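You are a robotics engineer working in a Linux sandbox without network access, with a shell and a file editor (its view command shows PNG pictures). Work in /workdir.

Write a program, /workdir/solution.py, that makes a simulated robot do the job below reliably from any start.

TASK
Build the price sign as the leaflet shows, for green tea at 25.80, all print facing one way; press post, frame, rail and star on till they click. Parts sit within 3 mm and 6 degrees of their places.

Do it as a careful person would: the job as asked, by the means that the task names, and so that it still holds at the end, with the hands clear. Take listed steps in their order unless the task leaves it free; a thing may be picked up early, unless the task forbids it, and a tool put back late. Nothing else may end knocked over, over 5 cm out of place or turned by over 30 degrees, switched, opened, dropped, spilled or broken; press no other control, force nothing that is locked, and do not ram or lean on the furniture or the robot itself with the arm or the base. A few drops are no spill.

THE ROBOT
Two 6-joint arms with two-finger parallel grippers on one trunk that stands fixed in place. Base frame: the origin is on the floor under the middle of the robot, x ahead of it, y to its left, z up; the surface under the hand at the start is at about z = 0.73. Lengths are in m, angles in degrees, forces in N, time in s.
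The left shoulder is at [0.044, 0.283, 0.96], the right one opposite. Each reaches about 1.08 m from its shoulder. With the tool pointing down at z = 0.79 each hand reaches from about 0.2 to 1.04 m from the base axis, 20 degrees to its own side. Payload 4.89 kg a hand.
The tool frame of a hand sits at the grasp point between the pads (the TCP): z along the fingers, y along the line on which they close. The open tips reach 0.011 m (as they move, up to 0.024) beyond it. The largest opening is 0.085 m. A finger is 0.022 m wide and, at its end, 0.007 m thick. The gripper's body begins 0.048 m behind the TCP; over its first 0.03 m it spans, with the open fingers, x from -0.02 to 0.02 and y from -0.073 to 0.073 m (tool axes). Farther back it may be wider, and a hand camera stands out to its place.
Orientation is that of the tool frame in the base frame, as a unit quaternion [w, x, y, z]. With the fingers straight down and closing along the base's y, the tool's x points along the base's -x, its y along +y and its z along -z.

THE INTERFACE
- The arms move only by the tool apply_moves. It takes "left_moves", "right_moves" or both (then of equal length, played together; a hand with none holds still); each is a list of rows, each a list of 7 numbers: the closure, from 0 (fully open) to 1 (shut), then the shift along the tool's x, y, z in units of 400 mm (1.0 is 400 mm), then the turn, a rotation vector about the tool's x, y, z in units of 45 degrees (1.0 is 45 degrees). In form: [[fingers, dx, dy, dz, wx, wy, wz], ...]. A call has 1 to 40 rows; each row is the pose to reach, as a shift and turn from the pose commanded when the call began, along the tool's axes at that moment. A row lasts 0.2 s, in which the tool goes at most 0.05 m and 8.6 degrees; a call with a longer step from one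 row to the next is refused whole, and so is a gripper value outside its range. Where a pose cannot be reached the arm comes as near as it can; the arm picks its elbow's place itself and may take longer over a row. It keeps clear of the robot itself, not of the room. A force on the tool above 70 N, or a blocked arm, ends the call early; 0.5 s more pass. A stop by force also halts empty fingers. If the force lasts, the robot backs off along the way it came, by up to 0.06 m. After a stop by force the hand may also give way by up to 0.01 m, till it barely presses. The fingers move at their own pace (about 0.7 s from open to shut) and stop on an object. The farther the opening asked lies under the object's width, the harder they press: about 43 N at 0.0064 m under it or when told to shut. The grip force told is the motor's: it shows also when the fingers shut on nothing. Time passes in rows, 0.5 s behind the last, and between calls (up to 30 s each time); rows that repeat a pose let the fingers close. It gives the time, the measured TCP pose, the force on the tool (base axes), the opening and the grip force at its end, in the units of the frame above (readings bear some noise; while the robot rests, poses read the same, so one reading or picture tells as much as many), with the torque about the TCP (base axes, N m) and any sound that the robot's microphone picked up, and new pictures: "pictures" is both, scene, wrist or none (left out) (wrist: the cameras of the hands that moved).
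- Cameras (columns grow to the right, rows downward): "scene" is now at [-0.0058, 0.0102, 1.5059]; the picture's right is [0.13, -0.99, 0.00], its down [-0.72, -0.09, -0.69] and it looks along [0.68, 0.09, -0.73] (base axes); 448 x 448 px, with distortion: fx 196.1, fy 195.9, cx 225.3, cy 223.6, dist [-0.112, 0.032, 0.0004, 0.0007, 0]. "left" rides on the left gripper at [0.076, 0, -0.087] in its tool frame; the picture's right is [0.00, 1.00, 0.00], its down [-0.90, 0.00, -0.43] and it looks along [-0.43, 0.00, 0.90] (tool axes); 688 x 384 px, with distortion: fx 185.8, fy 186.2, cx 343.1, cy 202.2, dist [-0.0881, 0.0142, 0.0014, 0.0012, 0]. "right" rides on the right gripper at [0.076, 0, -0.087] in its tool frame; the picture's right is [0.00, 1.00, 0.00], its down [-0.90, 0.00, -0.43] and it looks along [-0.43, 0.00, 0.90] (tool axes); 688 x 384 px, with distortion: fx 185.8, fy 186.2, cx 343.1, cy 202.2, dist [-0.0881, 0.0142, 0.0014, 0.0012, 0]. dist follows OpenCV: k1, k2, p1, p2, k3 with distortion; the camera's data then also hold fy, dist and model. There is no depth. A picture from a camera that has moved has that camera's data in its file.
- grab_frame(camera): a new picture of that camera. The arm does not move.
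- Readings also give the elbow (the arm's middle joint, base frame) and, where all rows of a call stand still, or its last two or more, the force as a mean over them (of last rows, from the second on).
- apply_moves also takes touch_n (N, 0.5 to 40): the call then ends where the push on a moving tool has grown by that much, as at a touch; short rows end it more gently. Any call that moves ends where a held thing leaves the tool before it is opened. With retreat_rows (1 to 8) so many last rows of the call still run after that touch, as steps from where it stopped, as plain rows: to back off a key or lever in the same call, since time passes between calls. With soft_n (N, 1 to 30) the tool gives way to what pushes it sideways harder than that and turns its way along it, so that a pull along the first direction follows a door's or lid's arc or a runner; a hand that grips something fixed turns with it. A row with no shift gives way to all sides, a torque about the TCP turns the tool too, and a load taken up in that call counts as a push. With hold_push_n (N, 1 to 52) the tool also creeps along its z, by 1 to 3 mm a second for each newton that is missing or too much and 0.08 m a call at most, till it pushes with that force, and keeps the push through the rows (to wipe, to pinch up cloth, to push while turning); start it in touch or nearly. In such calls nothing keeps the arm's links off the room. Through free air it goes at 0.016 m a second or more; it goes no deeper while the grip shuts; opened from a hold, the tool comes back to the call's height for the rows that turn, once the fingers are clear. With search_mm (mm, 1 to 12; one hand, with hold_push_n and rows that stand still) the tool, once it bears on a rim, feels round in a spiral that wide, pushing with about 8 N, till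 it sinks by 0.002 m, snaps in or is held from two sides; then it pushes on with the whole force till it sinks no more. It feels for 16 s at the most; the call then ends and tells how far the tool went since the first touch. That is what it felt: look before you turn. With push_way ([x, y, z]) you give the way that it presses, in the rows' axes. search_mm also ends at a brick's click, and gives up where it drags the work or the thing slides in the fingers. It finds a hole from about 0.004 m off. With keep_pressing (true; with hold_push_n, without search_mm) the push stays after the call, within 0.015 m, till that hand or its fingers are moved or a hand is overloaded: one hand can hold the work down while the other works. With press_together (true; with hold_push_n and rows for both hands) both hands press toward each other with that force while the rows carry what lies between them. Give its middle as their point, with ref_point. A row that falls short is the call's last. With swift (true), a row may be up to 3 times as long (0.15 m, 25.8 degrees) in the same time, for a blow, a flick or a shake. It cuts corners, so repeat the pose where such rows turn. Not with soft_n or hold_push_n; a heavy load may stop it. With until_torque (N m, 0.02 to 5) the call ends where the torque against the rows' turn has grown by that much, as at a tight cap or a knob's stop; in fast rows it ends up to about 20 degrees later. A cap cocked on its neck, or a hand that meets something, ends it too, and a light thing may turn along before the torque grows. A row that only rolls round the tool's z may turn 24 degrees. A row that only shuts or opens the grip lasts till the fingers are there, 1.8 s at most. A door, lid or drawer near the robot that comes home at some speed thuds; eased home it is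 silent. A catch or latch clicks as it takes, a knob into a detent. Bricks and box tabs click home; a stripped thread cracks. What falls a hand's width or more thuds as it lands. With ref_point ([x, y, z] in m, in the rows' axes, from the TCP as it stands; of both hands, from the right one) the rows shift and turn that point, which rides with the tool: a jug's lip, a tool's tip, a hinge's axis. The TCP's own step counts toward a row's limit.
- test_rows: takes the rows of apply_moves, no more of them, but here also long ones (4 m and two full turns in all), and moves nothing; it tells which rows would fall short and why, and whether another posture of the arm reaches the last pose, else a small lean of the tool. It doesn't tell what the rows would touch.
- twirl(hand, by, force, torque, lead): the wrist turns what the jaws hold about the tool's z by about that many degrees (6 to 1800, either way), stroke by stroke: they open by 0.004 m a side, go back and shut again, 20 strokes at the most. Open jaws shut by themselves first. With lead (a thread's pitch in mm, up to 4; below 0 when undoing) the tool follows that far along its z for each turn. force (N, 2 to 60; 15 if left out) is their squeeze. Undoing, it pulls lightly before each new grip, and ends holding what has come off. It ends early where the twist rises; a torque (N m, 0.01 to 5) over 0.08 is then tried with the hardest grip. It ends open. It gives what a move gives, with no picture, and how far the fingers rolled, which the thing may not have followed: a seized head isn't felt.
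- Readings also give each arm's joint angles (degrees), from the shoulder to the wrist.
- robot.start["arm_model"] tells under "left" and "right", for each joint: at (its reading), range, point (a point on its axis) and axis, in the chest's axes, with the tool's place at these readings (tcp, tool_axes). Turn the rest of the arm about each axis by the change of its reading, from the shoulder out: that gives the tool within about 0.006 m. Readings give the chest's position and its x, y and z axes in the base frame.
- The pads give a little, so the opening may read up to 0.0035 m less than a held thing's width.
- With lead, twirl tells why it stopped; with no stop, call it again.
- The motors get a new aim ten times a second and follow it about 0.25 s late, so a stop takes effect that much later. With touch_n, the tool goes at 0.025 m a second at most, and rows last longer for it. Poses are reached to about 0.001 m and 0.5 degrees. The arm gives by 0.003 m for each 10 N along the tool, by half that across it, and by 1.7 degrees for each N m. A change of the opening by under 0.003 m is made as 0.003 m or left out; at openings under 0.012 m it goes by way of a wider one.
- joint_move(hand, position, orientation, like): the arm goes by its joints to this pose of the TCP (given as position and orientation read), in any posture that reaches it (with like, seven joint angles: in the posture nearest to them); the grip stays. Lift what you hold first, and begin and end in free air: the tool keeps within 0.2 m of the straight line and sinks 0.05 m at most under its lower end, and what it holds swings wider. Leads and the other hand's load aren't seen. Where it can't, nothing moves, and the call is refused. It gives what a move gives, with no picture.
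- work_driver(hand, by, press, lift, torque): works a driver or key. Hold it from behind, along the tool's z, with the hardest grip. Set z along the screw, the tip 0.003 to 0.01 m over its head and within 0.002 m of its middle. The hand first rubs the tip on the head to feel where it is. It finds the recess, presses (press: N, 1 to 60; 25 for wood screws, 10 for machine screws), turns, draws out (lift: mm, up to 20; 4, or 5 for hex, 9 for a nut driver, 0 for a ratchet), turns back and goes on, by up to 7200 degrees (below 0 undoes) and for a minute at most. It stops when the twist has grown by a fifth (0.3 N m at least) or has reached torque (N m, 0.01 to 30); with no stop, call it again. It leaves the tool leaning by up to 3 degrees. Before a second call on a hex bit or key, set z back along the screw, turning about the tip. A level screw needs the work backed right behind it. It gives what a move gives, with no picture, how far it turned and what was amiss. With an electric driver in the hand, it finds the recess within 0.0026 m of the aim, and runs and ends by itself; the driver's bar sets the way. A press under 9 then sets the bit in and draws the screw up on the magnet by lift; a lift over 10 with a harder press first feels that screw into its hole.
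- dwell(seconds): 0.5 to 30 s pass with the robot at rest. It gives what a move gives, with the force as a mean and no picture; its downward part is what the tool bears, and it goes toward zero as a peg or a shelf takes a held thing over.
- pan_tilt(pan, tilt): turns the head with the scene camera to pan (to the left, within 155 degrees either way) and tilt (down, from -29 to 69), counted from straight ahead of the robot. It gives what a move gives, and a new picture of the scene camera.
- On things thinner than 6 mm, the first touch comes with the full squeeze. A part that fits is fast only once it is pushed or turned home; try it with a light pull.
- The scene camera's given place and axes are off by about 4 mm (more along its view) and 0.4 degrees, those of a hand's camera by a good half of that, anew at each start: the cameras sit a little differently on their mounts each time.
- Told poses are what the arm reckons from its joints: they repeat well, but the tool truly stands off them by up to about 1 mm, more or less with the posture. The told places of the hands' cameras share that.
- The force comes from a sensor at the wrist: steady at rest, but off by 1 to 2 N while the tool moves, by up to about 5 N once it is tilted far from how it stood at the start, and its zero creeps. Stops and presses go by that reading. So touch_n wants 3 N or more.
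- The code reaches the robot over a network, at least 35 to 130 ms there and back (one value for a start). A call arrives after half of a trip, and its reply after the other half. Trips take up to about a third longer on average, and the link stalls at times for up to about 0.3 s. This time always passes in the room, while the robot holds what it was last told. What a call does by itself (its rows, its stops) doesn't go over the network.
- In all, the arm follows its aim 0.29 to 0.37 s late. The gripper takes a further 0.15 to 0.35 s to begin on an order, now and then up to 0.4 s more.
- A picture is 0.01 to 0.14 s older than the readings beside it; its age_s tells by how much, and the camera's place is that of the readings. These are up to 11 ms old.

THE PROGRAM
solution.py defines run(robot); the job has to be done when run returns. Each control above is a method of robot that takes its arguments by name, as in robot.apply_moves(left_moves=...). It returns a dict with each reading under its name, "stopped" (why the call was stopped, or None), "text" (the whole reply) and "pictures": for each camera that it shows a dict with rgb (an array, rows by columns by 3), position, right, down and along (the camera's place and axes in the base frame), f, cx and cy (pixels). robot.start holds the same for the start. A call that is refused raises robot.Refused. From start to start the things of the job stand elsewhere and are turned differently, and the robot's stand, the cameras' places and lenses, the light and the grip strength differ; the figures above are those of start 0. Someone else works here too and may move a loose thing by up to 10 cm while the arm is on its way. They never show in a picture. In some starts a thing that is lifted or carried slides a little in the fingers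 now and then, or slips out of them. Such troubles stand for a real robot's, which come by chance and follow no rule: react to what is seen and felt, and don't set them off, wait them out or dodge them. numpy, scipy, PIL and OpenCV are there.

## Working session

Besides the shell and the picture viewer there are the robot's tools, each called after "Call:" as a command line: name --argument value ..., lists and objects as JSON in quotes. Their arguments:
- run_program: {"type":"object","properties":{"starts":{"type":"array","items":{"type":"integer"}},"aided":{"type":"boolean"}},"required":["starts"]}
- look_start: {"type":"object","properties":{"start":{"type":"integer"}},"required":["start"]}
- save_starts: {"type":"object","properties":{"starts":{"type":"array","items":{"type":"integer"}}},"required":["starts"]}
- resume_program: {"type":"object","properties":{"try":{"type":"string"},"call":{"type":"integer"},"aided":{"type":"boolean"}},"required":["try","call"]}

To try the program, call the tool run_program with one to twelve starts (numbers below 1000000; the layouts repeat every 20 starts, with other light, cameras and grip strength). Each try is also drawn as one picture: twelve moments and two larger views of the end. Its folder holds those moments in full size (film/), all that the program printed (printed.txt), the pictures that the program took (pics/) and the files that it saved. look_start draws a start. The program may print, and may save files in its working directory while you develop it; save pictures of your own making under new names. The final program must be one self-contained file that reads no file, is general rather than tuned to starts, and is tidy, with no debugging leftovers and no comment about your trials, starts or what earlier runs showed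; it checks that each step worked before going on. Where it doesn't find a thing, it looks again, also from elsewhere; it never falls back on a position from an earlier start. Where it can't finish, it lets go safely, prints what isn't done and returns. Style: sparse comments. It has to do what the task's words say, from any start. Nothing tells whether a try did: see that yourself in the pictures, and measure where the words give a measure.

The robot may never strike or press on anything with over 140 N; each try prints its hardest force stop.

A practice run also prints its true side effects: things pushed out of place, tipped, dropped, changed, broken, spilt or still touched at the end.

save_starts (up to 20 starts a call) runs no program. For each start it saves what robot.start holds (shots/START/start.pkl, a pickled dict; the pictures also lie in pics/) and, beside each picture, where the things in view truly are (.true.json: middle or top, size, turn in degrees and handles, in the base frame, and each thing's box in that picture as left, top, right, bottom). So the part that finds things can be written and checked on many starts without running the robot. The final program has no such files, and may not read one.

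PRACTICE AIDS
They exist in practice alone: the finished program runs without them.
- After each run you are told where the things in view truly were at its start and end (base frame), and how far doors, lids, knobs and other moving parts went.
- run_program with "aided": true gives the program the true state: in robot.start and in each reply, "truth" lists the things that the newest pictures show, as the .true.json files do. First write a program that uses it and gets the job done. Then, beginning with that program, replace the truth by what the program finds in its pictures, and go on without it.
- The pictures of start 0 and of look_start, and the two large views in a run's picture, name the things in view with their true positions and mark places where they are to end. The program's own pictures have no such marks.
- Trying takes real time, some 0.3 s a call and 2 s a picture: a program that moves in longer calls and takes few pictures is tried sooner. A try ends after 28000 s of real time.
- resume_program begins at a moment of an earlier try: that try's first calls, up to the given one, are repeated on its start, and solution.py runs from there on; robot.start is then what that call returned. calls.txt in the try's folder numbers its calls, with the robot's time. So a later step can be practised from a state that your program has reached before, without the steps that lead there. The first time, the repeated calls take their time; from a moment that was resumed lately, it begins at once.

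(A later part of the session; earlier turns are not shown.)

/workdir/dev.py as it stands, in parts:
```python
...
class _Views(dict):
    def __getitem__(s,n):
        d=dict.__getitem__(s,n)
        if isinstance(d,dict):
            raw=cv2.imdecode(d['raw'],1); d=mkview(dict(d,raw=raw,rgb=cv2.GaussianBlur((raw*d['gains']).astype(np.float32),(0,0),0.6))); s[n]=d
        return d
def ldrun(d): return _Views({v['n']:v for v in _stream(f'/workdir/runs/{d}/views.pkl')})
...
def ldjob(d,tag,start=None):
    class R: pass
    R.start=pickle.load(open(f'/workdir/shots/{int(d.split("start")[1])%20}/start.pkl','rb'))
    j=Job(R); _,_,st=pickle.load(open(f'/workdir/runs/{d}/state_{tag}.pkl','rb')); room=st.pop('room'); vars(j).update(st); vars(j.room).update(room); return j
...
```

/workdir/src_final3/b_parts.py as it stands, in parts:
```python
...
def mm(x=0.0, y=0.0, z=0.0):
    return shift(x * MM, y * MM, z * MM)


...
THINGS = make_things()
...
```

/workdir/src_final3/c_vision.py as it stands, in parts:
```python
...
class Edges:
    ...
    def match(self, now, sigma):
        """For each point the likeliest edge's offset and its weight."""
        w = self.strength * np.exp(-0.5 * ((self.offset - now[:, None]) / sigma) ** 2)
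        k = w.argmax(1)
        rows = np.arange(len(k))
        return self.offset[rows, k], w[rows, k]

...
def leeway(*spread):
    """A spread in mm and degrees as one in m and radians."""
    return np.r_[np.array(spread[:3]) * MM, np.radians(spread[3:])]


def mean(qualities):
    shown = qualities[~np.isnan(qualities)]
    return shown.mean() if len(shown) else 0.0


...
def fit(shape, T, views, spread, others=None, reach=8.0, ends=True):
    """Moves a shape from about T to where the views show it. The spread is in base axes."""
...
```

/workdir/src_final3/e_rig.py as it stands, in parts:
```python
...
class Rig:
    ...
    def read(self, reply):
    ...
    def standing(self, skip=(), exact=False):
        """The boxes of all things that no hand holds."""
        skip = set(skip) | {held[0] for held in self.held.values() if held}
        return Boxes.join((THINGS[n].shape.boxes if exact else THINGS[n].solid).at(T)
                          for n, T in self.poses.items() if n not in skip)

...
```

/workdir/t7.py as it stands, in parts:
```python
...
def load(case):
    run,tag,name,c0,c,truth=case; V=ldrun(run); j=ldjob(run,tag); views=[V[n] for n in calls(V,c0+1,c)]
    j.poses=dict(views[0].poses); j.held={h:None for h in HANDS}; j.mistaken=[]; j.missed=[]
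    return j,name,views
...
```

View /workdir/v/a.png

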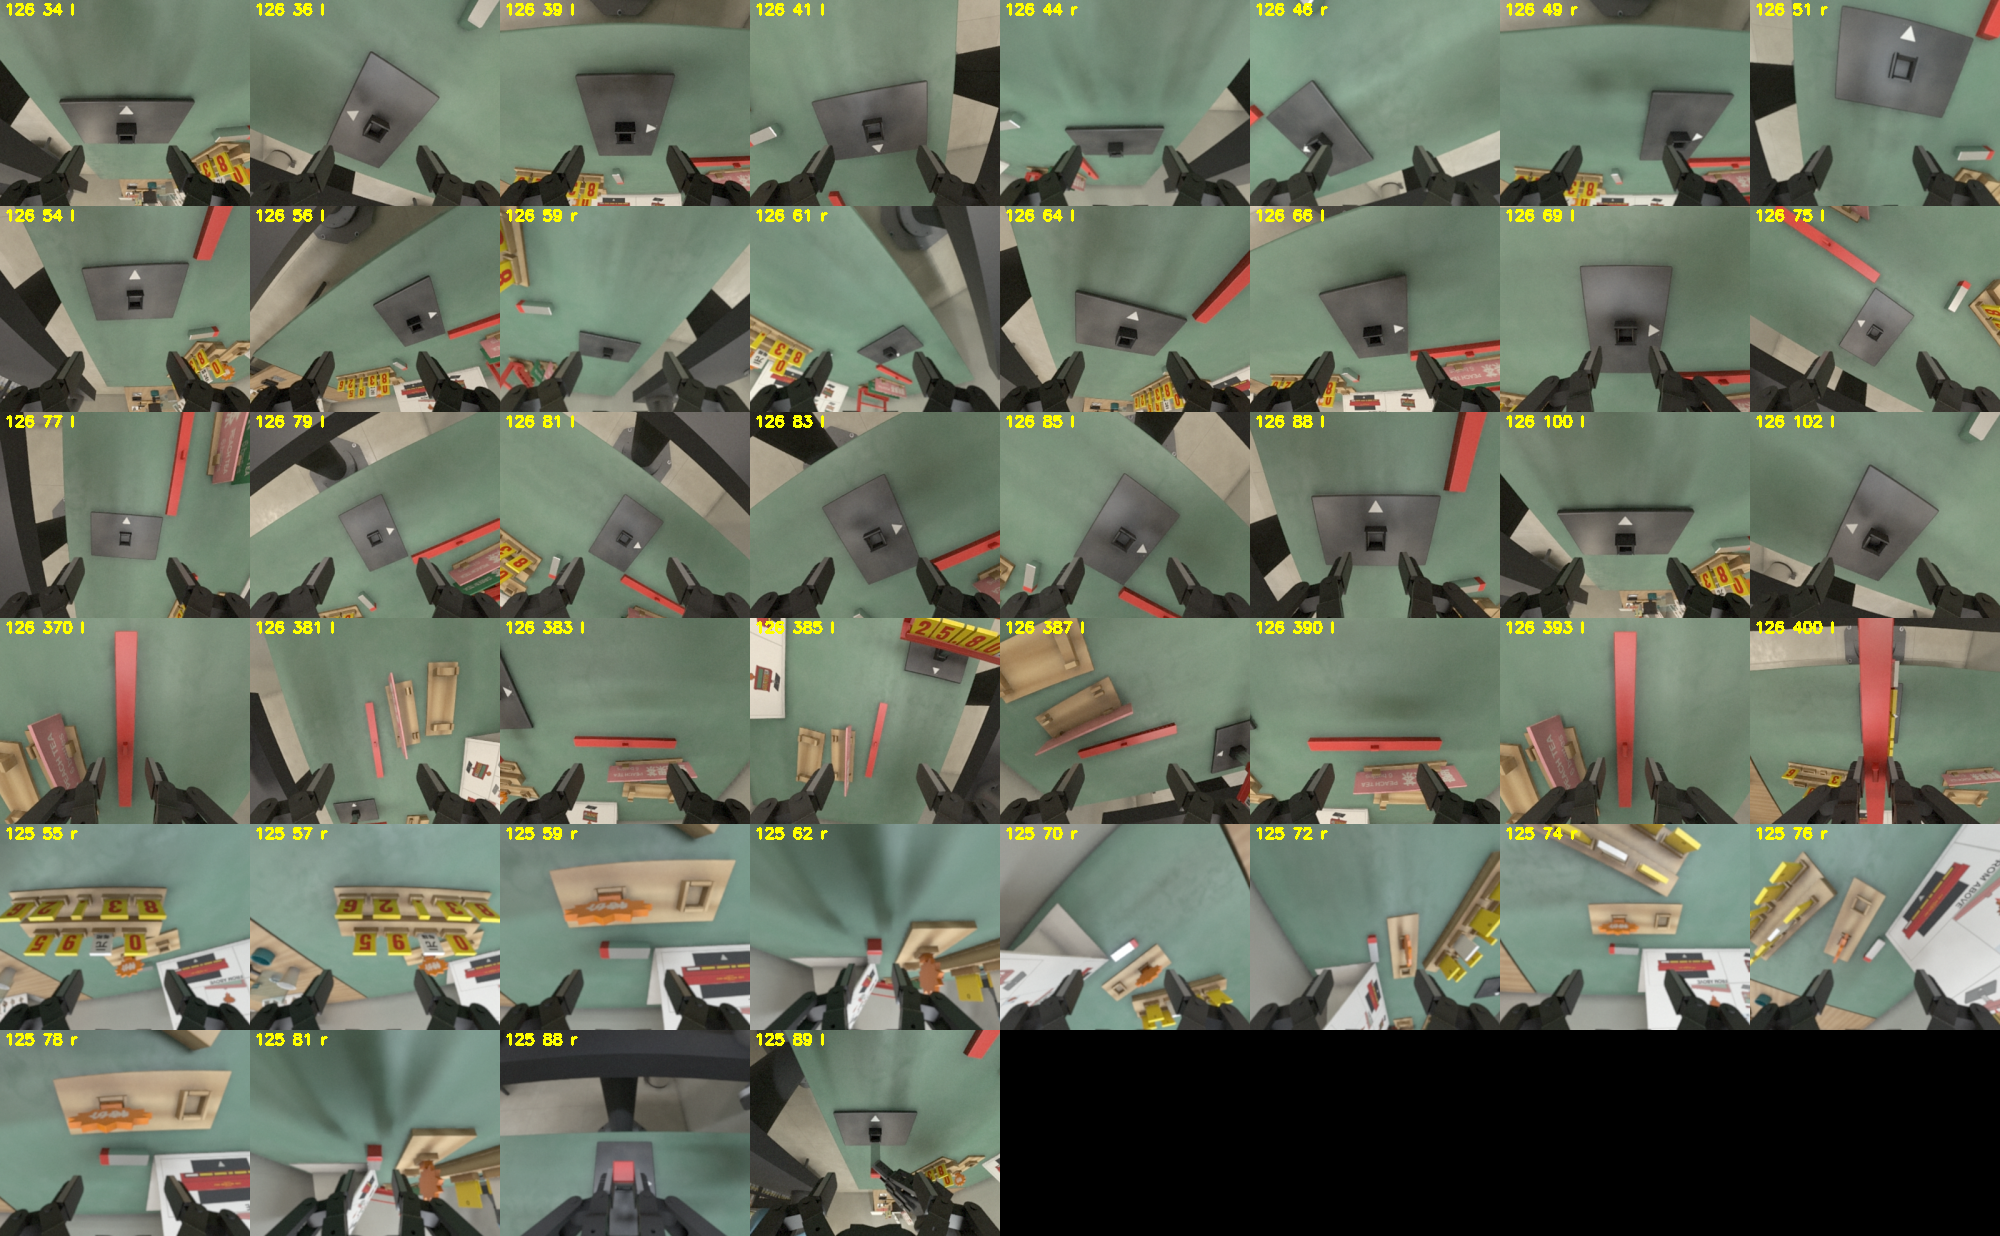

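```bash
cd /workdir && sed -n 70,140p dev.py; sed -n 1,200p dbg.py | cut -c1-200; ls runs/*/views.pkl | wc -l; ls runs/*/fits.pkl | cut -d/ -f2 | tr '\n' ' '
```

```text
            x=int(round((u-ur[0])/res))
            if u%(2*tick)==0 or tick/res>30: cv2.putText(im,'%d'%u,(x-8,10),0,0.35,(255,255,0),1)
            for w in np.arange(np.ceil(vr[0]/tick)*tick,vr[1],tick):
                y=int(round((vr[1]-w)/res)); cv2.drawMarker(im,(x,y),(0,255,255),0,3)
        for w in np.arange(np.ceil(vr[0]/tick)*tick,vr[1],tick): cv2.putText(im,'%d'%w,(0,int((vr[1]-w)/res)+3),0,0.35,(255,255,0),1)
    return im
def rawfit(shape,T,vs,spread=[.003]*3+[.02]*3,reach=8,others=None):
    x,q,C,_=adjust([(v,shape,(lambda x,v=v: inv(v.T)@T@twist(x))) for v in vs],spread,others,reach); return T@twist(x),q
def mkview(d):
    v=View.__new__(View); v.__dict__.update(d); b=Boxes(); b.__dict__.update(d['hidden']); v.hidden=b; v.rgb=v.rgb.astype(np.float32); return v
def ldsurvey(f):
    vs,ext=pickle.load(open(f,'rb')); return [mkview(d) for d in vs],ext
NAMES={'foot':'sign foot','post':'sign post','frame':'sign frame','rail':'top rail','card':'green tea card','star':'orange star','full rack':'tile rack','tile rack':'tile rack','star rack':'post rack','card rack':'card rack','frame rest':'frame rest',
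 '2':'figure two tile','5':'figure five tile','8':'figure eight tile','0':'figure zero tile','3':'figure three tile','6':'figure six tile','9':'figure nine tile','.':'point tile','yuan':'white currency tile'}
def centre(name,T):
    b=THINGS[name].solid; lo,hi=(b.c-b.h).min(0),(b.c+b.h).max(0); return apply(T,(lo+hi)/2)
def _stream(f):
    with open(f,'rb') as h:
        while True:
            try: yield pickle.load(h)
            except EOFError: return
class _Views(dict):
    def __getitem__(s,n):
        d=dict.__getitem__(s,n)
        if isinstance(d,dict):
            raw=cv2.imdecode(d['raw'],1); d=mkview(dict(d,raw=raw,rgb=cv2.GaussianBlur((raw*d['gains']).astype(np.float32),(0,0),0.6))); s[n]=d
        return d
def ldrun(d): return _Views({v['n']:v for v in _stream(f'/workdir/runs/{d}/views.pkl')})
def ldfits(d): return list(_stream(f'/workdir/runs/{d}/fits.pkl'))
def ldjob(d,tag,start=None):
    class R: pass
    R.start=pickle.load(open(f'/workdir/shots/{int(d.split("start")[1])%20}/start.pkl','rb'))
    j=Job(R); _,_,st=pickle.load(open(f'/workdir/runs/{d}/state_{tag}.pkl','rb')); room=st.pop('room'); vars(j).update(st); vars(j.room).update(room); return j
def six(T): return np.round(untwist(T)*np.r_[[1e3]*3,[57.3]*3],2)
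def showfit(run,ns,sc=3,name='a',pad=25,which=-1):
    V=ldrun(run); F=ldfits(run); ims=[]
    for n in ns:
        fs=[f for f in F if any(i[0]==n for i in f)]
        v=V[n]
        ims.append(draw(v,[(THINGS[nm].shape,v.T@C) for k,nm,_,C in fs[which] if k==n],sc,'auto',pad=pad) if fs else draw(v,[],1))
    sheet(ims,name)


# ================= development only =================
import pickle as _pk, time as _tm, base64 as _b64, zlib as _zl, traceback as _tb
np.set_printoptions(precision=2, suppress=True, linewidth=200)
def lean(T): return np.degrees(np.arccos(np.clip(T[2, 2], -1, 1)))
_D = dict(n=0, calls=0, job=None, t0=_tm.time(), truth={})
_NAMES={'foot':'sign foot','post':'sign post','frame':'sign frame','rail':'top rail','card':'green tea card','star':'orange star','full rack':'tile rack','tile rack':'tile rack','star rack':'post rack
 '2':'figure two tile','5':'figure five tile','8':'figure eight tile','0':'figure zero tile','3':'figure three tile','6':'figure six tile','9':'figure nine tile','.':'point tile','yuan':'white currenc
def LOG(*a):
    with open('log.txt', 'a') as f: print('[%d]' % _D['calls'], *a, file=f)
def _six(T): return untwist(T) * np.r_[[1e3] * 3, [57.3] * 3]
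def _state(j): return {k: v for k, v in vars(j).items() if k not in ('robot', 'arms', 'reply', 'heard', 'room')} | {'room': vars(j.room)}
def _plain(o):
    if isinstance(o, View): return ('View', getattr(o, 'n', -1))
    return o
class _Robot:
    def __init__(s, r): s.r, s.start, s.Refused = r, r.start, r.Refused
    def __getattr__(s, k):
        def call(**kw):
            _D['calls'] += 1
            try: out = getattr(s.r, k)(**kw)
            except s.Refused as e:
                LOG('REFUSED', k, e); raise
            for t in out.get('truth') or []:
                if isinstance(t, dict):
                    o = _D['truth'].get(t['name'])
                    if o and np.abs(np.array(o['centre']) - t['centre']).max() > 0.004 and t['name'] not in [_NAMES[h[0]] for h in _D['job'].held.values() if h]:
                        LOG('TRUTH moved', t['name'], o['centre'], o['yaw'], '->', t['centre'], t['yaw'], t['tilt'])
                    _D['truth'][t['name']] = t
            extra = {a: b for a, b in out.items() if 'hear' in a and b}
            if (out.get('stopped') and 'as was asked' not in out['stopped']) or any(extra.values()) or 'short' in out['text'] or 'search_mm' in kw:
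                LOG('   reply', {a: b for a, b in kw.items() if 'moves' not in a}, out['stopped'], [l for l in out['text'].split('\n') if l.split(':')[0] not in out][:3], extra)
            _D['last'] = out; _D['ws'] = _D.get('ws', [])[-3:] + [(out.get('left_width'), out.get('right_width'))]
            return out
        return call
def _wrap(cls, name, after=None, before=None):
    old = getattr(cls, name)
    def new(self, *a, **k):
        if before: before(self, *a, **k)
        try: r = old(self, *a, **k)
        except Trouble as e:
            LOG('TROUBLE in', name, e, *([_D['ws'][:3]] if name == 'pinch' else [])); raise
        if after: after(self, r, *a, **k)
        return r
    setattr(cls, name, new)
def _view(self, v, camera, picture):
    v.n = _D['n']; _D['n'] += 1
    d = dict(vars(v), hidden=vars(v.hidden), rgb=None, raw=cv2.imencode('.png', picture['rgb'])[1], gains=np.median(self.tints[camera], axis=0) if self.tints[camera] else 1.0,
             poses=dict(self.poses), held=dict(self.held), tools=dict(self.tool), call=_D['calls'])
    with open('views.pkl', 'ab') as f: _pk.dump(d, f)
_wrap(Rig, 'view', _view)
_adjust = adjust
def adjust(items, *a, **k):
    x, q = _adjust(items, *a, **k)
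    names = [next((n for n, t in THINGS.items() if t.shape is s), '?') for _, s, _ in items]
    if not _D.get('quiet'):
        LOG('  fit', ' '.join('%s@%d:%.2f' % (n, v.n, k) for n, (v, _, _), k in zip(names, items, q)), *(np.round(c * np.r_[[1e3] * 3, [57.3] * 3], 1) for c in x.reshape(-1, 6)))
    with open('fits.pkl', 'ab') as f: _pk.dump([(v.n, n, g(0 * x), g(x)) for n, (v, _, g) in zip(names, items)], f)
    _D['q'] = q
    return x, q
def _where(j, name, T=None):
    if T is None and name not in j.poses: return 'none'
    T = j.poses[name] if T is None else T; b = THINGS[name].solid; c = apply(T, ((b.c - b.h).min(0) + (b.c + b.h).max(0)) / 2)
    t = _D['truth'].get(_NAMES.get(name))
    return '%s yaw %.1f lean %.1f' % (np.round(c * 1e3, 1), heading(T), lean(T)) + (' truth %s %s' % (t['centre'], t['yaw']) if t else '')
_wrap(Bench, 'search', lambda s, r, name, *a, **k: (_D.update(quiet=0), LOG('search', name, getattr(s, 'scores', ''), _where(s, name, r) if r is not None else None)), lambda s, *a, **k: _D.update(quie
_wrap(Bench, 'refit', lambda s, r, name, *a, **k: LOG('refit', name, '%.2f' % r, _where(s, name)))
_wrap(Bench, 'calibrate', lambda s, r, h: LOG('calibrate', h, r, _where(s, 'foot')))
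_wrap(Bench, 'read_tiles', lambda s, r, h: LOG('read', r, [(m, np.round(s.poses[m][:2, 3], 2)) for m in PRICE if m in s.poses]))
_wrap(Job, 'pinch', lambda s, r, name, hand, g, w, *a, **k: LOG('took', name, hand, 'cost %.2f open %.0f' % (g.cost, w * 1e3), 'width %.1f' % (s.width[hand] * 1e3), s.force[hand]))
for _n in 'travel insert close_up pick_up show_print hand_over measure meet find_again find_sign set_foot sort_tiles'.split(): _wrap(Job, _n)
_wrap(Job, 'shows', lambda s, r, name, *a: LOG('shows', name, r, _where(s, name)))
_wrap(Job, 'meet', lambda s, r, hand, *a: LOG('met', hand, r, 'tool', s.tool[hand][:3, 3], 'z', s.tool[hand][:3, 2]))
_wrap(Job, 'hand_over', lambda s, r, hand, *a: LOG('handed over to', r, s.width))
_wrap(Job, 'read_print', lambda s, r, name, views: LOG('print', name, name not in s.unread, [np.round([print_match(name, s.poses[name] @ F, v, s.standing([name])) for v in views], 2) for F in THINGS[n
_wrap(Job, 'find_again', lambda s, r, name, *a: LOG('found again', name, 'stray' if name in s.stray else 'known', _where(s, name)))
def _save(j, tag):
    LOG('=====', tag, 'robot t', j.reply.get('time'), 'real %.0f' % (_tm.time() - _D['t0']))
    _pk.dump((_D['calls'], _D['n'], _state(j)), open('state_%s.pkl' % tag, 'wb'))
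_wrap(Job, 'mount_part', None, lambda s, step, again: _save(s, step.name + ('_%d' % again if again else '')))
def _note(self, what, step, hand, goal):
    LOG(what, step.name, 'off goal', (self.tool[hand][:3, 3] - goal[:3, 3]) * 1e3, 'force', self.force[hand], 'width %.1f' % (self.width[hand] * 1e3), bool(self.reply['stopped']))
Job.note = _note
Job.note2 = lambda s, name, T, views: LOG('final', name, [np.round(np.sort(digit_scores(v, T))[-2:], 2) if name in GLYPHS else round(float(print_match(name, T, v, s.standing([name], True))), 2) for v 
_prepare = Job.prepare
Job.prepare = lambda s: None if s.poses else _prepare(s)
# forced troubles, to practise the fallbacks
_aligner = Job.aligner
def _offaligner(self, step, hand):
    align = _aligner(self, step, hand)
    if 'offset:' + step.name not in FORCE: return align
    def off():
        r = align(); n, g = self.held[hand]; self.held[hand] = (n, mm(2.5, 3.2) @ g); return r
    return off
Job.aligner = _offaligner
if 'flip:rail' in FORCE: tab_side = lambda T, v, o: T @ RAIL_OVER
_press = Job.press_home
def _nopress(self, hand, forces):
    if self.held[hand] and 'nopress:' + self.held[hand][0] in FORCE: return
    _press(self, hand, forces)
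Job.press_home = _nopress
_wrap(Job, 'press_on_top', lambda s, r, name: LOG('pressed on top', name, s.clicked()))
_wrap(Job, 'nudge', lambda s, r, name: LOG('nudged', name, s.tool['left'][:3, 3], s.tool['right'][:3, 3]))
_wrap(Job, 'put_away', lambda s, r, *a: LOG('put away'))
_insert = Job.insert
def _shiftinsert(self, step, hand, again):
    if 'shift:' + step.name in FORCE:
        FORCE.remove('shift:' + step.name); c = pose(self.middle('foot')); LOG('FORCED shift')
        for n in self.built: self.poses[n] = mm(25, -45) @ c @ turn('z', 12) @ inv(c) @ self.poses[n]
    if 'stuck:' + step.name in FORCE and again < 3: raise Trouble('forced')
    return _insert(self, step, hand, again)
Job.insert = _shiftinsert
def _restore(j):
    if not RESUME: return False
    _D['calls'], _D['n'], st = _pk.loads(_zl.decompress(_b64.b64decode(RESUME)))
    room = st.pop('room'); vars(j).update(st); vars(j.room).update(room); j.read(j.robot.start)
    return True
_init = Rig.__init__
def _newinit(self, robot):
    _init(self, _Robot(robot)); _D['job'] = self; _restore(self)
Rig.__init__ = _newinit
# deliberate drops, to practise the recovery
_follow = Rig.follow
def _dropfollow(self, hand, path, **o):
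    load = self.held[hand]
    rng = _D.setdefault('rng', np.random.default_rng(int(abs(self.robot.start['left_position'][0]) * 1e4) + SEED))
    if load and load[0] + '?' in DROPS:
        DROPS.remove(load[0] + '?')
        if rng.random() < 0.4: DROPS.append(load[0])
    if load and load[0] in DROPS and len(path) > 7 and not o and not self.held[OTHER[hand]]:
        DROPS.remove(load[0]); k = int(rng.integers(2, len(path) + 1))
        _follow(self, hand, path[:k]); LOG('DELIBERATE DROP', load[0], self.carried(hand)[:3, 3])
        self.held[hand] = None; self.fingers(hand, self.width[hand] + 0.012); self.read(self.robot.dwell(seconds=1.0)); self.held[hand] = load
        self.fingers(hand, 0.0); LOG('still held'); return _follow(self, hand, path[k:])
    return _follow(self, hand, path, **o)
Rig.follow = _dropfollow
_persist = Job.persist
def _goon(self, name, action):
    if name in self.built: return
    if vars(self).pop('first_lost', None): self.find_again(name, 0, self.seats(name))
    try: _persist(self, name, action)
    except Trouble as e:
        LOG('GAVE UP', name, e); print('gave up', name, e)
        if not (GOON and (name in PRICE or name == 'card')): raise
        self.clear_hands()
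Job.persist = _goon
_run = run
def run(robot):
    try: _run(robot)
    except Exception:
        LOG(_tb.format_exc()); print(_tb.format_exc()[-600:])
    _save(_D['job'], 'end')
91
010_start8 011_start8 012_start1 012_start2 012_start3 012_start9 013_start0 013_start10 013_start12 013_start15 013_start17 013_start18 013_start2 013_start3 013_start4 013_start5 013_start6 013_start7 014_start10 015_start10 016_start1 016_start11 016_start13 016_start14 016_start16 016_start8 017_start19 017_start9 019_start22 019_start23 019_start26 019_start30 019_start35 019_start38 021_start40 021_start41 021_start42 021_start43 021_start44 021_start45 021_start46 021_start47 021_start48 021_start49 022_start50 022_start51 022_start52 022_start53 022_start54 022_start55 022_start56 022_start57 022_start58 022_start59 023_start60 023_start62 023_start63 023_start67 023_start69 023_start74 024_start69 025_start61 025_start65 025_start68 025_start87 025_start89 025_start94 026_start61 026_start64 026_start65 026_start66 026_start70 026_start71 026_start72 026_start73 027_start61 027_start66 027_start72 027_start73 028_start61 031_start100 033_start75 033_start76 033_start77 033_start78 033_start79 033_start80 033_start83 033_start84 035_start76 036_start76 
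```

```bash
cd /workdir && cat > t35.py <<'P'
from dev import *
import re,os,collections
from multiprocessing import Pool
def one(run):
    V=ldrun(run); out=[]
    lines=open(f'runs/{run}/log.txt').read().split('\n')
    job=ldjob(run,'end') if os.path.exists(f'runs/{run}/state_end.pkl') else None
    if job is None: return out
    for i,l in enumerate(lines):
        m=re.match(r'\[(\d+)\] took (\S+) (\S+)',l)
        if not m: continue
        call,name,hand=int(m[1]),m[2],m[3]
        ns=[n for n in V if dict.__getitem__(V,n)['call']<call] if False else [n for n,d in dict.items(V) if (d['call'] if isinstance(d,dict) else d.call)<call]
        if not ns: continue
        v=V[max(ns)]
        if v.hand!=hand or any(v.held.values()): continue
        job.poses=dict(v.poses); job.held=dict(v.held)
        others=job.standing([name],True); T=v.poses[name]
        row=[]
        for dx in (0,25,-25,50,-50,90,-90):
            P=T@mm(x=dx)
            row.append([fit(THINGS[name].shape,P,[v],leeway(3,3,2,2,2,3),others,10.0,e)[1][0] for e in (False,True)])
        out.append((run,name,v.n,abs(T[2,2])>0.95,np.array(row)))
    return out
runs=[os.path.basename(d) for p in ('021','022','023','025','027','033') for d in sorted(glob.glob(f'runs/{p}_*'))]
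with Pool(4) as p: R=sum(p.map(one,runs),[])
pickle.dump(R,open('ends.pkl','wb'))
for name in ['foot','post','frame','2','5','.','8','0','yuan','card','rail','star']:
    A=np.array([r[4] for r in R if r[1]==name and r[3]])
    if not len(A): continue
    print(name,len(A),'true: min no-ends %.2f'%np.nanmin(A[:,0,0]),'ends lowest',np.sort(A[:,0,1])[:5].round(2),'| passing share no-ends',(~(A[:,1:,0]<0.18)).mean(0).round(2),'ends',(~(A[:,1:,1]<0.18)).mean(0).round(2))
P
nproc; time python3 t35.py
```

```text
2
foot 48 true: min no-ends 0.67 ends lowest [0.67 0.67 0.71 0.72 0.73] | passing share no-ends [1.   1.   1.   1.   0.85 0.75] ends [0.   0.   0.   0.02 0.02 0.  ]
frame 43 true: min no-ends 0.68 ends lowest [0.68 0.7  0.7  0.71 0.72] | passing share no-ends [1. 1. 1. 1. 1. 1.] ends [0.88 0.21 0.86 0.14 1.   0.56]
2 43 true: min no-ends 0.34 ends lowest [0.34 0.41 0.44 0.46 0.51] | passing share no-ends [1. 1. 1. 1. 0. 1.] ends [1. 1. 1. 1. 0. 1.]
5 43 true: min no-ends 0.38 ends lowest [0.38 0.39 0.43 0.43 0.45] | passing share no-ends [0.91 1.   0.   1.   0.   1.  ] ends [0.91 1.   0.   1.   0.   0.49]
. 48 true: min no-ends 0.30 ends lowest [0.3  0.46 0.46 0.48 0.48] | passing share no-ends [0.94 0.98 0.94 0.94 0.92 0.96] ends [0.94 0.92 0.94 0.83 0.92 0.92]
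8 45 true: min no-ends 0.47 ends lowest [0.47 0.56 0.56 0.6  0.6 ] | passing share no-ends [1.   1.   1.   1.   0.04 0.  ] ends [1.   1.   1.   0.   0.04 0.  ]
0 44 true: min no-ends 0.48 ends lowest [0.48 0.49 0.51 0.52 0.53] | passing share no-ends [0.95 0.98 0.   0.95 0.95 0.  ] ends [0.95 0.98 0.   0.   0.95 0.  ]
yuan 47 true: min no-ends 0.69 ends lowest [0.69 0.69 0.7  0.7  0.72] | passing share no-ends [0.94 0.94 0.   0.96 0.79 0.  ] ends [0.94 0.94 0.   0.02 0.79 0.  ]
card 51 true: min no-ends 0.43 ends lowest [0.15 0.23 0.24 0.25 0.26] | passing share no-ends [1. 1. 1. 1. 1. 1.] ends [1.   0.98 1.   1.   1.   1.  ]
rail 51 true: min no-ends 0.73 ends lowest [0.73 0.76 0.8  0.81 0.82] | passing share no-ends [1. 1. 1. 1. 1. 1.] ends [1. 1. 1. 1. 1. 1.]
star 48 true: min no-ends 0.48 ends lowest [0.44 0.44 0.45 0.45 0.47] | passing share no-ends [0.96 0.98 0.04 0.9  0.   0.  ] ends [0.   0.98 0.04 0.9  0.   0.  ]
real	1m3.242s
user	1m48.721s
sys	0m3.582s
```

```bash
cd /workdir && grep -h "TRUTH moved" runs/0{13,16,17,19,23,25,26,27,33}*/log.txt | sed -E 's/^\[[0-9]+\] TRUTH moved ([a-z ]+) .*/\1/' | sort | uniq -c; grep "TRUTH moved" runs/0{13,16,17,19,23,25,26,27,33}*/log.txt | grep -E "rack|rest" | cut -c1-190 | head -20; echo; grep -E "TROUBLE in (close_up|pick_up|set_foot).*(not where|another)" runs/0{13,17,19,21,22,23,25,27,33}*/log.txt | sed -E 's/runs.(.*).log.txt/\1/' | cut -c1-120 | head -60; sed -n 60,144p src/b_parts.py
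```

```text
      8 card rack
     46 figure eight tile
     46 figure five tile
      6 figure nine tile
      6 figure six tile
      3 figure three tile
     18 figure two tile
     45 figure zero tile
      2 frame rest
     81 green tea card
     47 orange star
     13 peach tea card
     71 point tile
      4 post rack
      2 price sign leaflet
     45 sign foot
     55 sign frame
     56 sign post
      3 tile rack
     41 top rail
     46 white currency tile
runs/013_start5/log.txt:[151] TRUTH moved frame rest [0.848, 0.297, 0.747] -85.0 -> [0.842, 0.296, 0.747] -88.0 0
runs/016_start1/log.txt:[436] TRUTH moved frame rest [0.696, 0.358, 0.747] -90.0 -> [0.701, 0.388, 0.747] -85.0 0
runs/016_start11/log.txt:[139] TRUTH moved card rack [0.608, 0.306, 0.742] -95.0 -> [0.595, 0.306, 0.742] -101.0 0
runs/016_start14/log.txt:[126] TRUTH moved card rack [0.653, 0.325, 0.742] -91.0 -> [0.647, 0.324, 0.742] -94.0 0
runs/016_start16/log.txt:[665] TRUTH moved post rack [0.695, -0.215, 0.742] -90.0 -> [0.691, -0.207, 0.742] -91.0 0
runs/016_start16/log.txt:[688] TRUTH moved post rack [0.691, -0.207, 0.742] -91.0 -> [0.686, -0.212, 0.742] -91.0 0
runs/016_start16/log.txt:[688] TRUTH moved tile rack [0.569, -0.304, 0.752] -81.0 -> [0.559, -0.308, 0.752] -78.0 0
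runs/016_start16/log.txt:[734] TRUTH moved post rack [0.689, -0.217, 0.742] -90.0 -> [0.694, -0.224, 0.742] -89.0 0
runs/016_start16/log.txt:[758] TRUTH moved post rack [0.693, -0.223, 0.742] -89.0 -> [0.698, -0.231, 0.742] -88.0 0
runs/016_start8/log.txt:[117] TRUTH moved card rack [0.55, 0.379, 0.742] -92.0 -> [0.541, 0.38, 0.742] -97.0 0
runs/019_start23/log.txt:[529] TRUTH moved tile rack [0.654, -0.146, 0.752] -79.0 -> [0.65, -0.148, 0.752] -81.0 0
runs/019_start23/log.txt:[778] TRUTH moved tile rack [0.65, -0.148, 0.752] -81.0 -> [0.655, -0.151, 0.752] -83.0 0
runs/019_start38/log.txt:[122] TRUTH moved card rack [0.675, 0.308, 0.742] -84.0 -> [0.67, 0.308, 0.742] -87.0 0
runs/025_start94/log.txt:[109] TRUTH moved card rack [0.653, 0.325, 0.742] -91.0 -> [0.646, 0.325, 0.742] -89.0 0
runs/026_start64/log.txt:[980] TRUTH moved card rack [0.659, 0.359, 0.742] -86.0 -> [0.67, 0.36, 0.742] -87.0 0
runs/026_start73/log.txt:[584] TRUTH moved card rack [0.719, 0.279, 0.742] -85.0 -> [0.725, 0.282, 0.742] -81.0 0
runs/027_start73/log.txt:[527] TRUTH moved card rack [0.721, 0.28, 0.742] -84.0 -> [0.726, 0.281, 0.742] -81.0 0

013_start0:[22] TROUBLE in set_foot the foot is not where it was
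013_start6:[22] TROUBLE in set_foot the foot is not where it was
013_start6:[34] TROUBLE in set_foot the foot is not where it was
013_start7:[375] TROUBLE in close_up the star is not where it was
013_start7:[383] TROUBLE in close_up the star is not where it was
013_start7:[391] TROUBLE in close_up the star is not where it was
013_start7:[399] TROUBLE in close_up the star is not where it was
013_start7:[407] TROUBLE in close_up the star is not where it was
019_start22:[190] TROUBLE in close_up the . is not where it was
019_start22:[190] TROUBLE in pick_up the . is not where it was
019_start22:[215] TROUBLE in close_up the . is not where it was
019_start22:[215] TROUBLE in pick_up the . is not where it was
019_start23:[51] TROUBLE in set_foot the foot is not where it was
019_start23:[107] TROUBLE in close_up the post is not where it was
019_start23:[107] TROUBLE in pick_up the post is not where it was
019_start26:[491] TROUBLE in close_up the card is not where it was
019_start26:[491] TROUBLE in pick_up the card is not where it was
019_start26:[517] TROUBLE in close_up the card is not where it was
019_start26:[517] TROUBLE in pick_up the card is not where it was
019_start26:[535] TROUBLE in close_up the card is not where it was
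019_start26:[535] TROUBLE in pick_up the card is not where it was
019_start26:[561] TROUBLE in close_up the card is not where it was
019_start26:[561] TROUBLE in pick_up the card is not where it was
019_start26:[579] TROUBLE in close_up the card is not where it was
019_start26:[579] TROUBLE in pick_up the card is not where it was
019_start26:[603] TROUBLE in close_up the card is not where it was
019_start26:[603] TROUBLE in pick_up the card is not where it was
019_start26:[624] TROUBLE in close_up the card is not where it was
019_start26:[624] TROUBLE in pick_up the card is not where it was
019_start35:[423] TROUBLE in close_up the 0 is not where it was
019_start35:[423] TROUBLE in pick_up the 0 is not where it was
019_start38:[685] TROUBLE in close_up the star is not where it was
019_start38:[685] TROUBLE in pick_up the star is not where it was
021_start44:[51] TROUBLE in set_foot the foot is not where it was
021_start48:[52] TROUBLE in set_foot the foot is not where it was
022_start56:[22] TROUBLE in pick_up the foot is not where it was
022_start56:[22] TROUBLE in set_foot the foot is not where it was
022_start57:[59] TROUBLE in close_up the post is not where it was
022_start57:[59] TROUBLE in pick_up the post is not where it was
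022_start58:[62] TROUBLE in pick_up the post is not where it was
023_start62:[41] TROUBLE in set_foot the foot is not where it was
023_start63:[632] TROUBLE in close_up the star is not where it was
023_start63:[632] TROUBLE in pick_up the star is not where it was
023_start69:[350] TROUBLE in close_up the . is not where it was
023_start69:[350] TROUBLE in pick_up the . is not where it was
023_start74:[415] TROUBLE in close_up the yuan is not where it was
023_start74:[415] TROUBLE in pick_up the yuan is not where it was
023_start74:[440] TROUBLE in close_up the yuan is not where it was
023_start74:[440] TROUBLE in pick_up the yuan is not where it was
023_start74:[457] TROUBLE in close_up the yuan is not where it was
023_start74:[457] TROUBLE in pick_up the yuan is not where it was
023_start74:[543] TROUBLE in pick_up the yuan is not where it was
025_start61:[157] TROUBLE in pick_up the post is not where it was
025_start61:[184] TROUBLE in close_up the post is not where it was
025_start61:[184] TROUBLE in pick_up the post is not where it was
025_start61:[207] TROUBLE in close_up the post is not where it was
025_start61:[207] TROUBLE in pick_up the post is not where it was
025_start61:[219] TROUBLE in close_up the post is not where it was
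025_start61:[219] TROUBLE in pick_up the post is not where it was
025_start61:[245] TROUBLE in close_up the post is not where it was
        planes = [(S[2, :3], S[2, 3]) for S in self.stances]
        planes += sorted(((-f[:3], -f[3]) for f in self.facets), key=lambda plane: -T[2, :3] @ plane[0])
        for normal, offset in planes:
            up = T[:3, :3] @ normal
            rise = TABLE + normal @ centre + offset - apply(T, centre)[2]
            if up[2] > np.cos(np.radians(5)) and abs(rise) < 0.0045:
                pivot = pose(apply(T, centre))
                return shift(z=rise) @ pivot @ twist([0, 0, 0, *np.cross(up, (0, 0, 1))]) @ inv(pivot) @ T
        return None


def tile_rack(slots):
    """The rack with tiles in these slots."""
    rows = [(-140, 140, -45, 45, 0, 8, "wood"), (-140, 140, 10, 45, 8, 30, "wood")]
    for x, y, z, mark in RACK_SLOTS:
        rows += pocket(x, y, z, TILE_WIDTH.get(mark, 38.0) / 2 + 5, 8, 14)
    shape = Shape(rows + [tile_row(mark, x, y, z) for x, y, z, mark in slots])
    return Thing(shape, {"yellow": 0.6, "wood": 0.4} if slots else {"wood": 1.0}, headings=FACING)


def make_things():
    arrow = ([(-10, -36, 12.2), (10, -36, 12.2), (0, -53, 12.2)], (0, 0, 1), "white", True)
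    frame = mirrored([(113.5, 127.8, 6.4, 21.6, 22, 87, "red"), (121.3, 127.8, 6.4, 21.6, 87, 146, "red"),
                      (113.5, 121.3, 6.4, 11.3, 87, 146, "red"), (113.5, 121.3, 16.7, 21.6, 87, 146, "red"),
                      (114.3, 117.3, -19.7, -12.3, 22, 42.3, "red")])
    frame += [(-127.8, 127.8, -22.7, 22.7, 14, 22, "red"), (-113.5, 113.5, 6.4, 21.6, 80.6, 87, "red"),
              (-117.3, 117.3, -22.7, -19.7, 22, 42.3, "red"), (-117.3, 117.3, -12.3, -9.3, 22, 42.3, "red"),
              (-14.5, 14.5, -14.5, 14.5, -1, 14, "red")]
    frame += [(x - 1.5, x + 1.5, -19.7, -12.3, 22, 42.3, "red") for x in TILE_EDGES[1:-1]]
    star = [(-11.7, 11.7, -6.3, 6.3, 0, 15, "orange"), (-29, 29, -2.9, 2.9, 29, 52, "unseen"),
            (-17, 17, -2.9, 2.9, 15, 60, "unseen")]
    card = (-120, 120, -2, 2, 0, 56)
    sheet = [(-210, 210, 0, 1, 0, 297, "paper")]
    things = {
        "foot": Thing(Shape([(-89.8, 89.8, -59.8, 59.8, 2, 10.3, "black"), (-15.4, 15.4, -15.4, 15.4, 10.3, 33, "unseen")],
                            [arrow]), {"black": 1.0}, solid=[(-90, 90, -60, 60, 0, 12), (-15.4, 15.4, -15.4, 15.4, 12, 33)]),
        "post": Thing(Shape([(-10, 10, -10, 10, 0, 61, "metal"), (-10, 10, -10, 10, 61, 75, "red")], step=3),
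                      {"red": 0.6, "metal": 0.4}, solid=[(-10, 10, -10, 10, 0, 75)]),
        "frame": Thing(Shape(frame), {"red": 1.0}, (0, 10), solid=frame + [(-117.3, 117.3, -22.7, -9.3, 42.3, 46)],
                       holds=mirrored([(113.5, 127.8, 6.4, 21.6, 50, 146, "xy")]) + [
                           (-113.5, 113.5, 6.4, 21.6, 80.6, 87, "yz"), (-14.5, 14.5, -14.5, 14.5, -1, 14, "xy"),
                           (-127.8, 127.8, -22.7, 22.7, 14, 22, "yz"), (-112, 112, -22.7, -9.3, 14, 46, "y")]),
        "card": Thing(Shape([(*card, "green")]), {"green": 1.0}, (8,), FACING),
        "rail": Thing(Shape([(-131.4, 131.4, -11.5, 11.5, 0, 15.7, "red"), (-8, 8, -3, 3, 15.7, 27, "red")]),
                      {"red": 1.0}, headings=(-180, 0)),
        "star": Thing(Shape(star, [(star_outline(y), (0, np.sign(y), 0), "orange", False) for y in (-3, 3)]),
                      {"orange": 1.0}, (10,), FACING,
                      solid=star[:1] + [(-38, 38, -3, 3, 28, 53), (-20, 20, -3, 3, 18, 65)],
                      holds=[(*star[0][:6], "xy"), (-31, 31, -3, 3, 20, 62, "y"), (-4, 4, -3, 3, 0, 65.5, "z"),
                             (-38.5, 38.5, -3, 3, 36.5, 44.5, "x")]),
        "full rack": tile_rack(RACK_SLOTS),
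        "tile rack": tile_rack([]),
        "card rack": Thing(Shape([(-100, 100, -40, 40, 0, 8, "wood"), (-120, 120, -27, -23, 8, 64, "pink")] + mirrored(
            [(58, 82, y, y + 7, 8, 24, "unseen") for y in (-35, -22, 15, 28)])),
            {"pink": 0.7, "wood": 0.3}, headings=FACING),
        "star rack": Thing(Shape([(-100, 100, -35, 35, 0, 10, "wood")] + pocket(-58, 0, 10, 15, 15, 14)
                                 + pocket(35, 0, 10, 16.5, 11, 12)), {"wood": 1.0}, headings=FACING),
        "frame rest": Thing(Shape([(-110, 110, -45, 45, 0, 10, "wood")] + mirrored(
            [(70, 90, -24, 24, 10, 22, "unseen"), (70, 90, -32, -25, 10, 34, "unseen"),
             (70, 90, 25, 32, 10, 34, "unseen")])), {"wood": 1.0}, headings=FACING),
        "leaflet": Thing(Shape(sheet, step=8), {"paper": 1.0}, headings=FACING,
                         solid=[(-210, 210, 0, 20, 0, 297)]),
    }
    things["leaflet"].stances = [mm(z=4) @ turn("x", -30)]
    things["frame"].stances += [mm(z=8) @ turn("y", a) for a in (-10, 10)]
    things["post"].stances = [mm(z=h) @ turn("y", a) @ mm(z=-37.5) for h, a in (
        (10, 90), (20, 90), (20, 72), (20, 108), (38, 55), (38, 125), (40, 90), (37.5, 0), (37.5, 180))]
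    for mark in PRICE + ("3", "6", "9"):
        row = tile_row(mark)
        things[mark] = Thing(Shape([row], step=2.5), {row[6]: 1.0}, ())
    return things


def front(y, face, patch):
    """Points all over a part's front, and which of them lie in its printed patch. Both are spans in x and z."""
    x, z = (a.ravel() for a in np.meshgrid(np.linspace(*face[:2], 40), np.linspace(*face[2:], 40)))
    printed = (x > patch[0]) & (x < patch[1]) & (z > patch[2]) & (z < patch[3])
    return np.c_[x, np.full(len(x), y), z] * MM, printed


THINGS = make_things()
FRONTS = {**{mark: front(-3, (-15, 15, 3, 57), (-11, 11, 14, 55)) for mark in PRICE},
          ".": front(-3, (-4.5, 4.5, 3, 57), (-5, 5, 14, 25)),
          "card": front(-2, (-115, 115, 4, 52), (-102, 13, 9, 46)),
          "star": front(-3, (-24, 24, 26, 55), (-18, 18, 30, 51))}
```

```bash
cd /workdir && cat > t36.py <<'P'
import pickle,numpy as np
np.set_printoptions(precision=2,suppress=True,linewidth=200)
R=pickle.load(open('ends.pkl','rb'))
for name in ['foot','post','frame','2','5','.','8','0','yuan','card','rail','star']:
  for up in (True,False):
    A=np.array([r[4] for r in R if r[1]==name and r[3]==up])
    if not len(A): continue
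    ratio=A[...,1]/A[...,0]
    print(name,'upright' if up else 'other',len(A),'true ratio lowest',np.sort(ratio[:,0])[:4],'| shifted median',np.nanmedian(ratio[:,1:],0),'max',np.nanmax(ratio[:,1:],0))
P
python3 t36.py 2>/dev/null
```

```text
foot upright 48 true ratio lowest [1. 1. 1. 1.] | shifted median [0.1  0.12 0.11 0.12 0.14 0.15] max [0.19 0.18 0.18 0.56 0.5  0.69]
post other 54 true ratio lowest [0.74 0.75 0.76 0.77] | shifted median [0.25 1.   0.11 1.   0.14 1.  ] max [1. 1. 1. 1. 1. 1.]
frame upright 43 true ratio lowest [1. 1. 1. 1.] | shifted median [1.   0.23 1.   0.19 0.85 0.69] max [1. 1. 1. 1. 1. 1.]
frame other 6 true ratio lowest [1. 1. 1. 1.] | shifted median [0.15 0.07 0.07 0.08 0.07 0.09] max [0.21 0.15 0.08 0.13 0.13 0.29]
2 upright 43 true ratio lowest [1. 1. 1. 1.] | shifted median [1.   0.85 1.   1.   1.   1.  ] max [1. 1. 1. 1. 1. 1.]
2 other 7 true ratio lowest [0.94 0.94 0.95 1.  ] | shifted median [1.   1.   0.9  0.1  1.   0.43] max [1.   1.   1.   0.43 1.   0.43]
5 upright 43 true ratio lowest [1. 1. 1. 1.] | shifted median [1.   1.   1.   1.    nan 0.52] max [1.   1.   1.   1.    nan 0.95]
5 other 10 true ratio lowest [0.65 0.92 0.94 0.96] | shifted median [1.   1.   1.   0.56 0.14 0.58] max [1.   1.   1.   1.   0.14 1.  ]
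. upright 48 true ratio lowest [1. 1. 1. 1.] | shifted median [0.97 1.   1.   0.87 1.   1.  ] max [1. 1. 1. 1. 1. 1.]
. other 16 true ratio lowest [1. 1. 1. 1.] | shifted median [0.21 1.   0.19 1.   0.22 1.  ] max [0.26 1.   0.24 1.   0.28 1.  ]
8 upright 45 true ratio lowest [1. 1. 1. 1.] | shifted median [1.   0.95 1.   0.08 1.    nan] max [1.   1.   1.   0.08 1.    nan]
8 other 3 true ratio lowest [0.66 1.   1.  ] | shifted median [1.   1.   0.44 0.65 0.65 0.65] max [1.   1.   0.44 0.65 0.65 0.65]
0 upright 44 true ratio lowest [1. 1. 1. 1.] | shifted median [1.   0.95 1.   0.08 1.    nan] max [1.   1.   1.   0.08 1.    nan]
0 other 1 true ratio lowest [1.] | shifted median [1.   1.   0.13 0.08  nan  nan] max [1.   1.   0.13 0.08  nan  nan]
yuan upright 47 true ratio lowest [1. 1. 1. 1.] | shifted median [1.   1.   1.   0.14 1.   0.08] max [1. 1. 1. 1. 1. 1.]
yuan other 14 true ratio lowest [0.94 1.   1.   1.  ] | shifted median [1.   1.   0.28 0.13 1.   0.57] max [1. 1. 1. 1. 1. 1.]
card upright 51 true ratio lowest [0.32 0.46 0.47 0.48] | shifted median [0.65 0.65 0.65 1.   0.65 1.  ] max [1.   0.65 1.   1.   1.   1.  ]
card other 10 true ratio lowest [0.79 0.83 0.93 1.  ] | shifted median [0.09 0.16 0.1  0.17 0.22 0.17] max [0.64 0.65 0.86 1.   0.66 0.55]
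rail upright 51 true ratio lowest [0.99 1.   1.   1.  ] | shifted median [0.33 0.33 0.33 0.33 0.7  0.43] max [0.83 0.88 0.8  0.82 0.92 0.87]
rail other 7 true ratio lowest [1. 1. 1. 1.] | shifted median [0.19 0.19 0.22 0.22 0.24 0.2 ] max [0.2  0.2  0.67 0.64 0.86 0.92]
star upright 48 true ratio lowest [0.7  0.71 0.73 0.74] | shifted median [0.21 1.   0.27 1.   1.   1.  ] max [0.62 1.   1.   1.   1.   1.  ]
star other 11 true ratio lowest [1. 1. 1. 1.] | shifted median [0.35 0.5  0.38 1.   1.   1.  ] max [0.95 1.   1.   1.   1.   1.  ]
```

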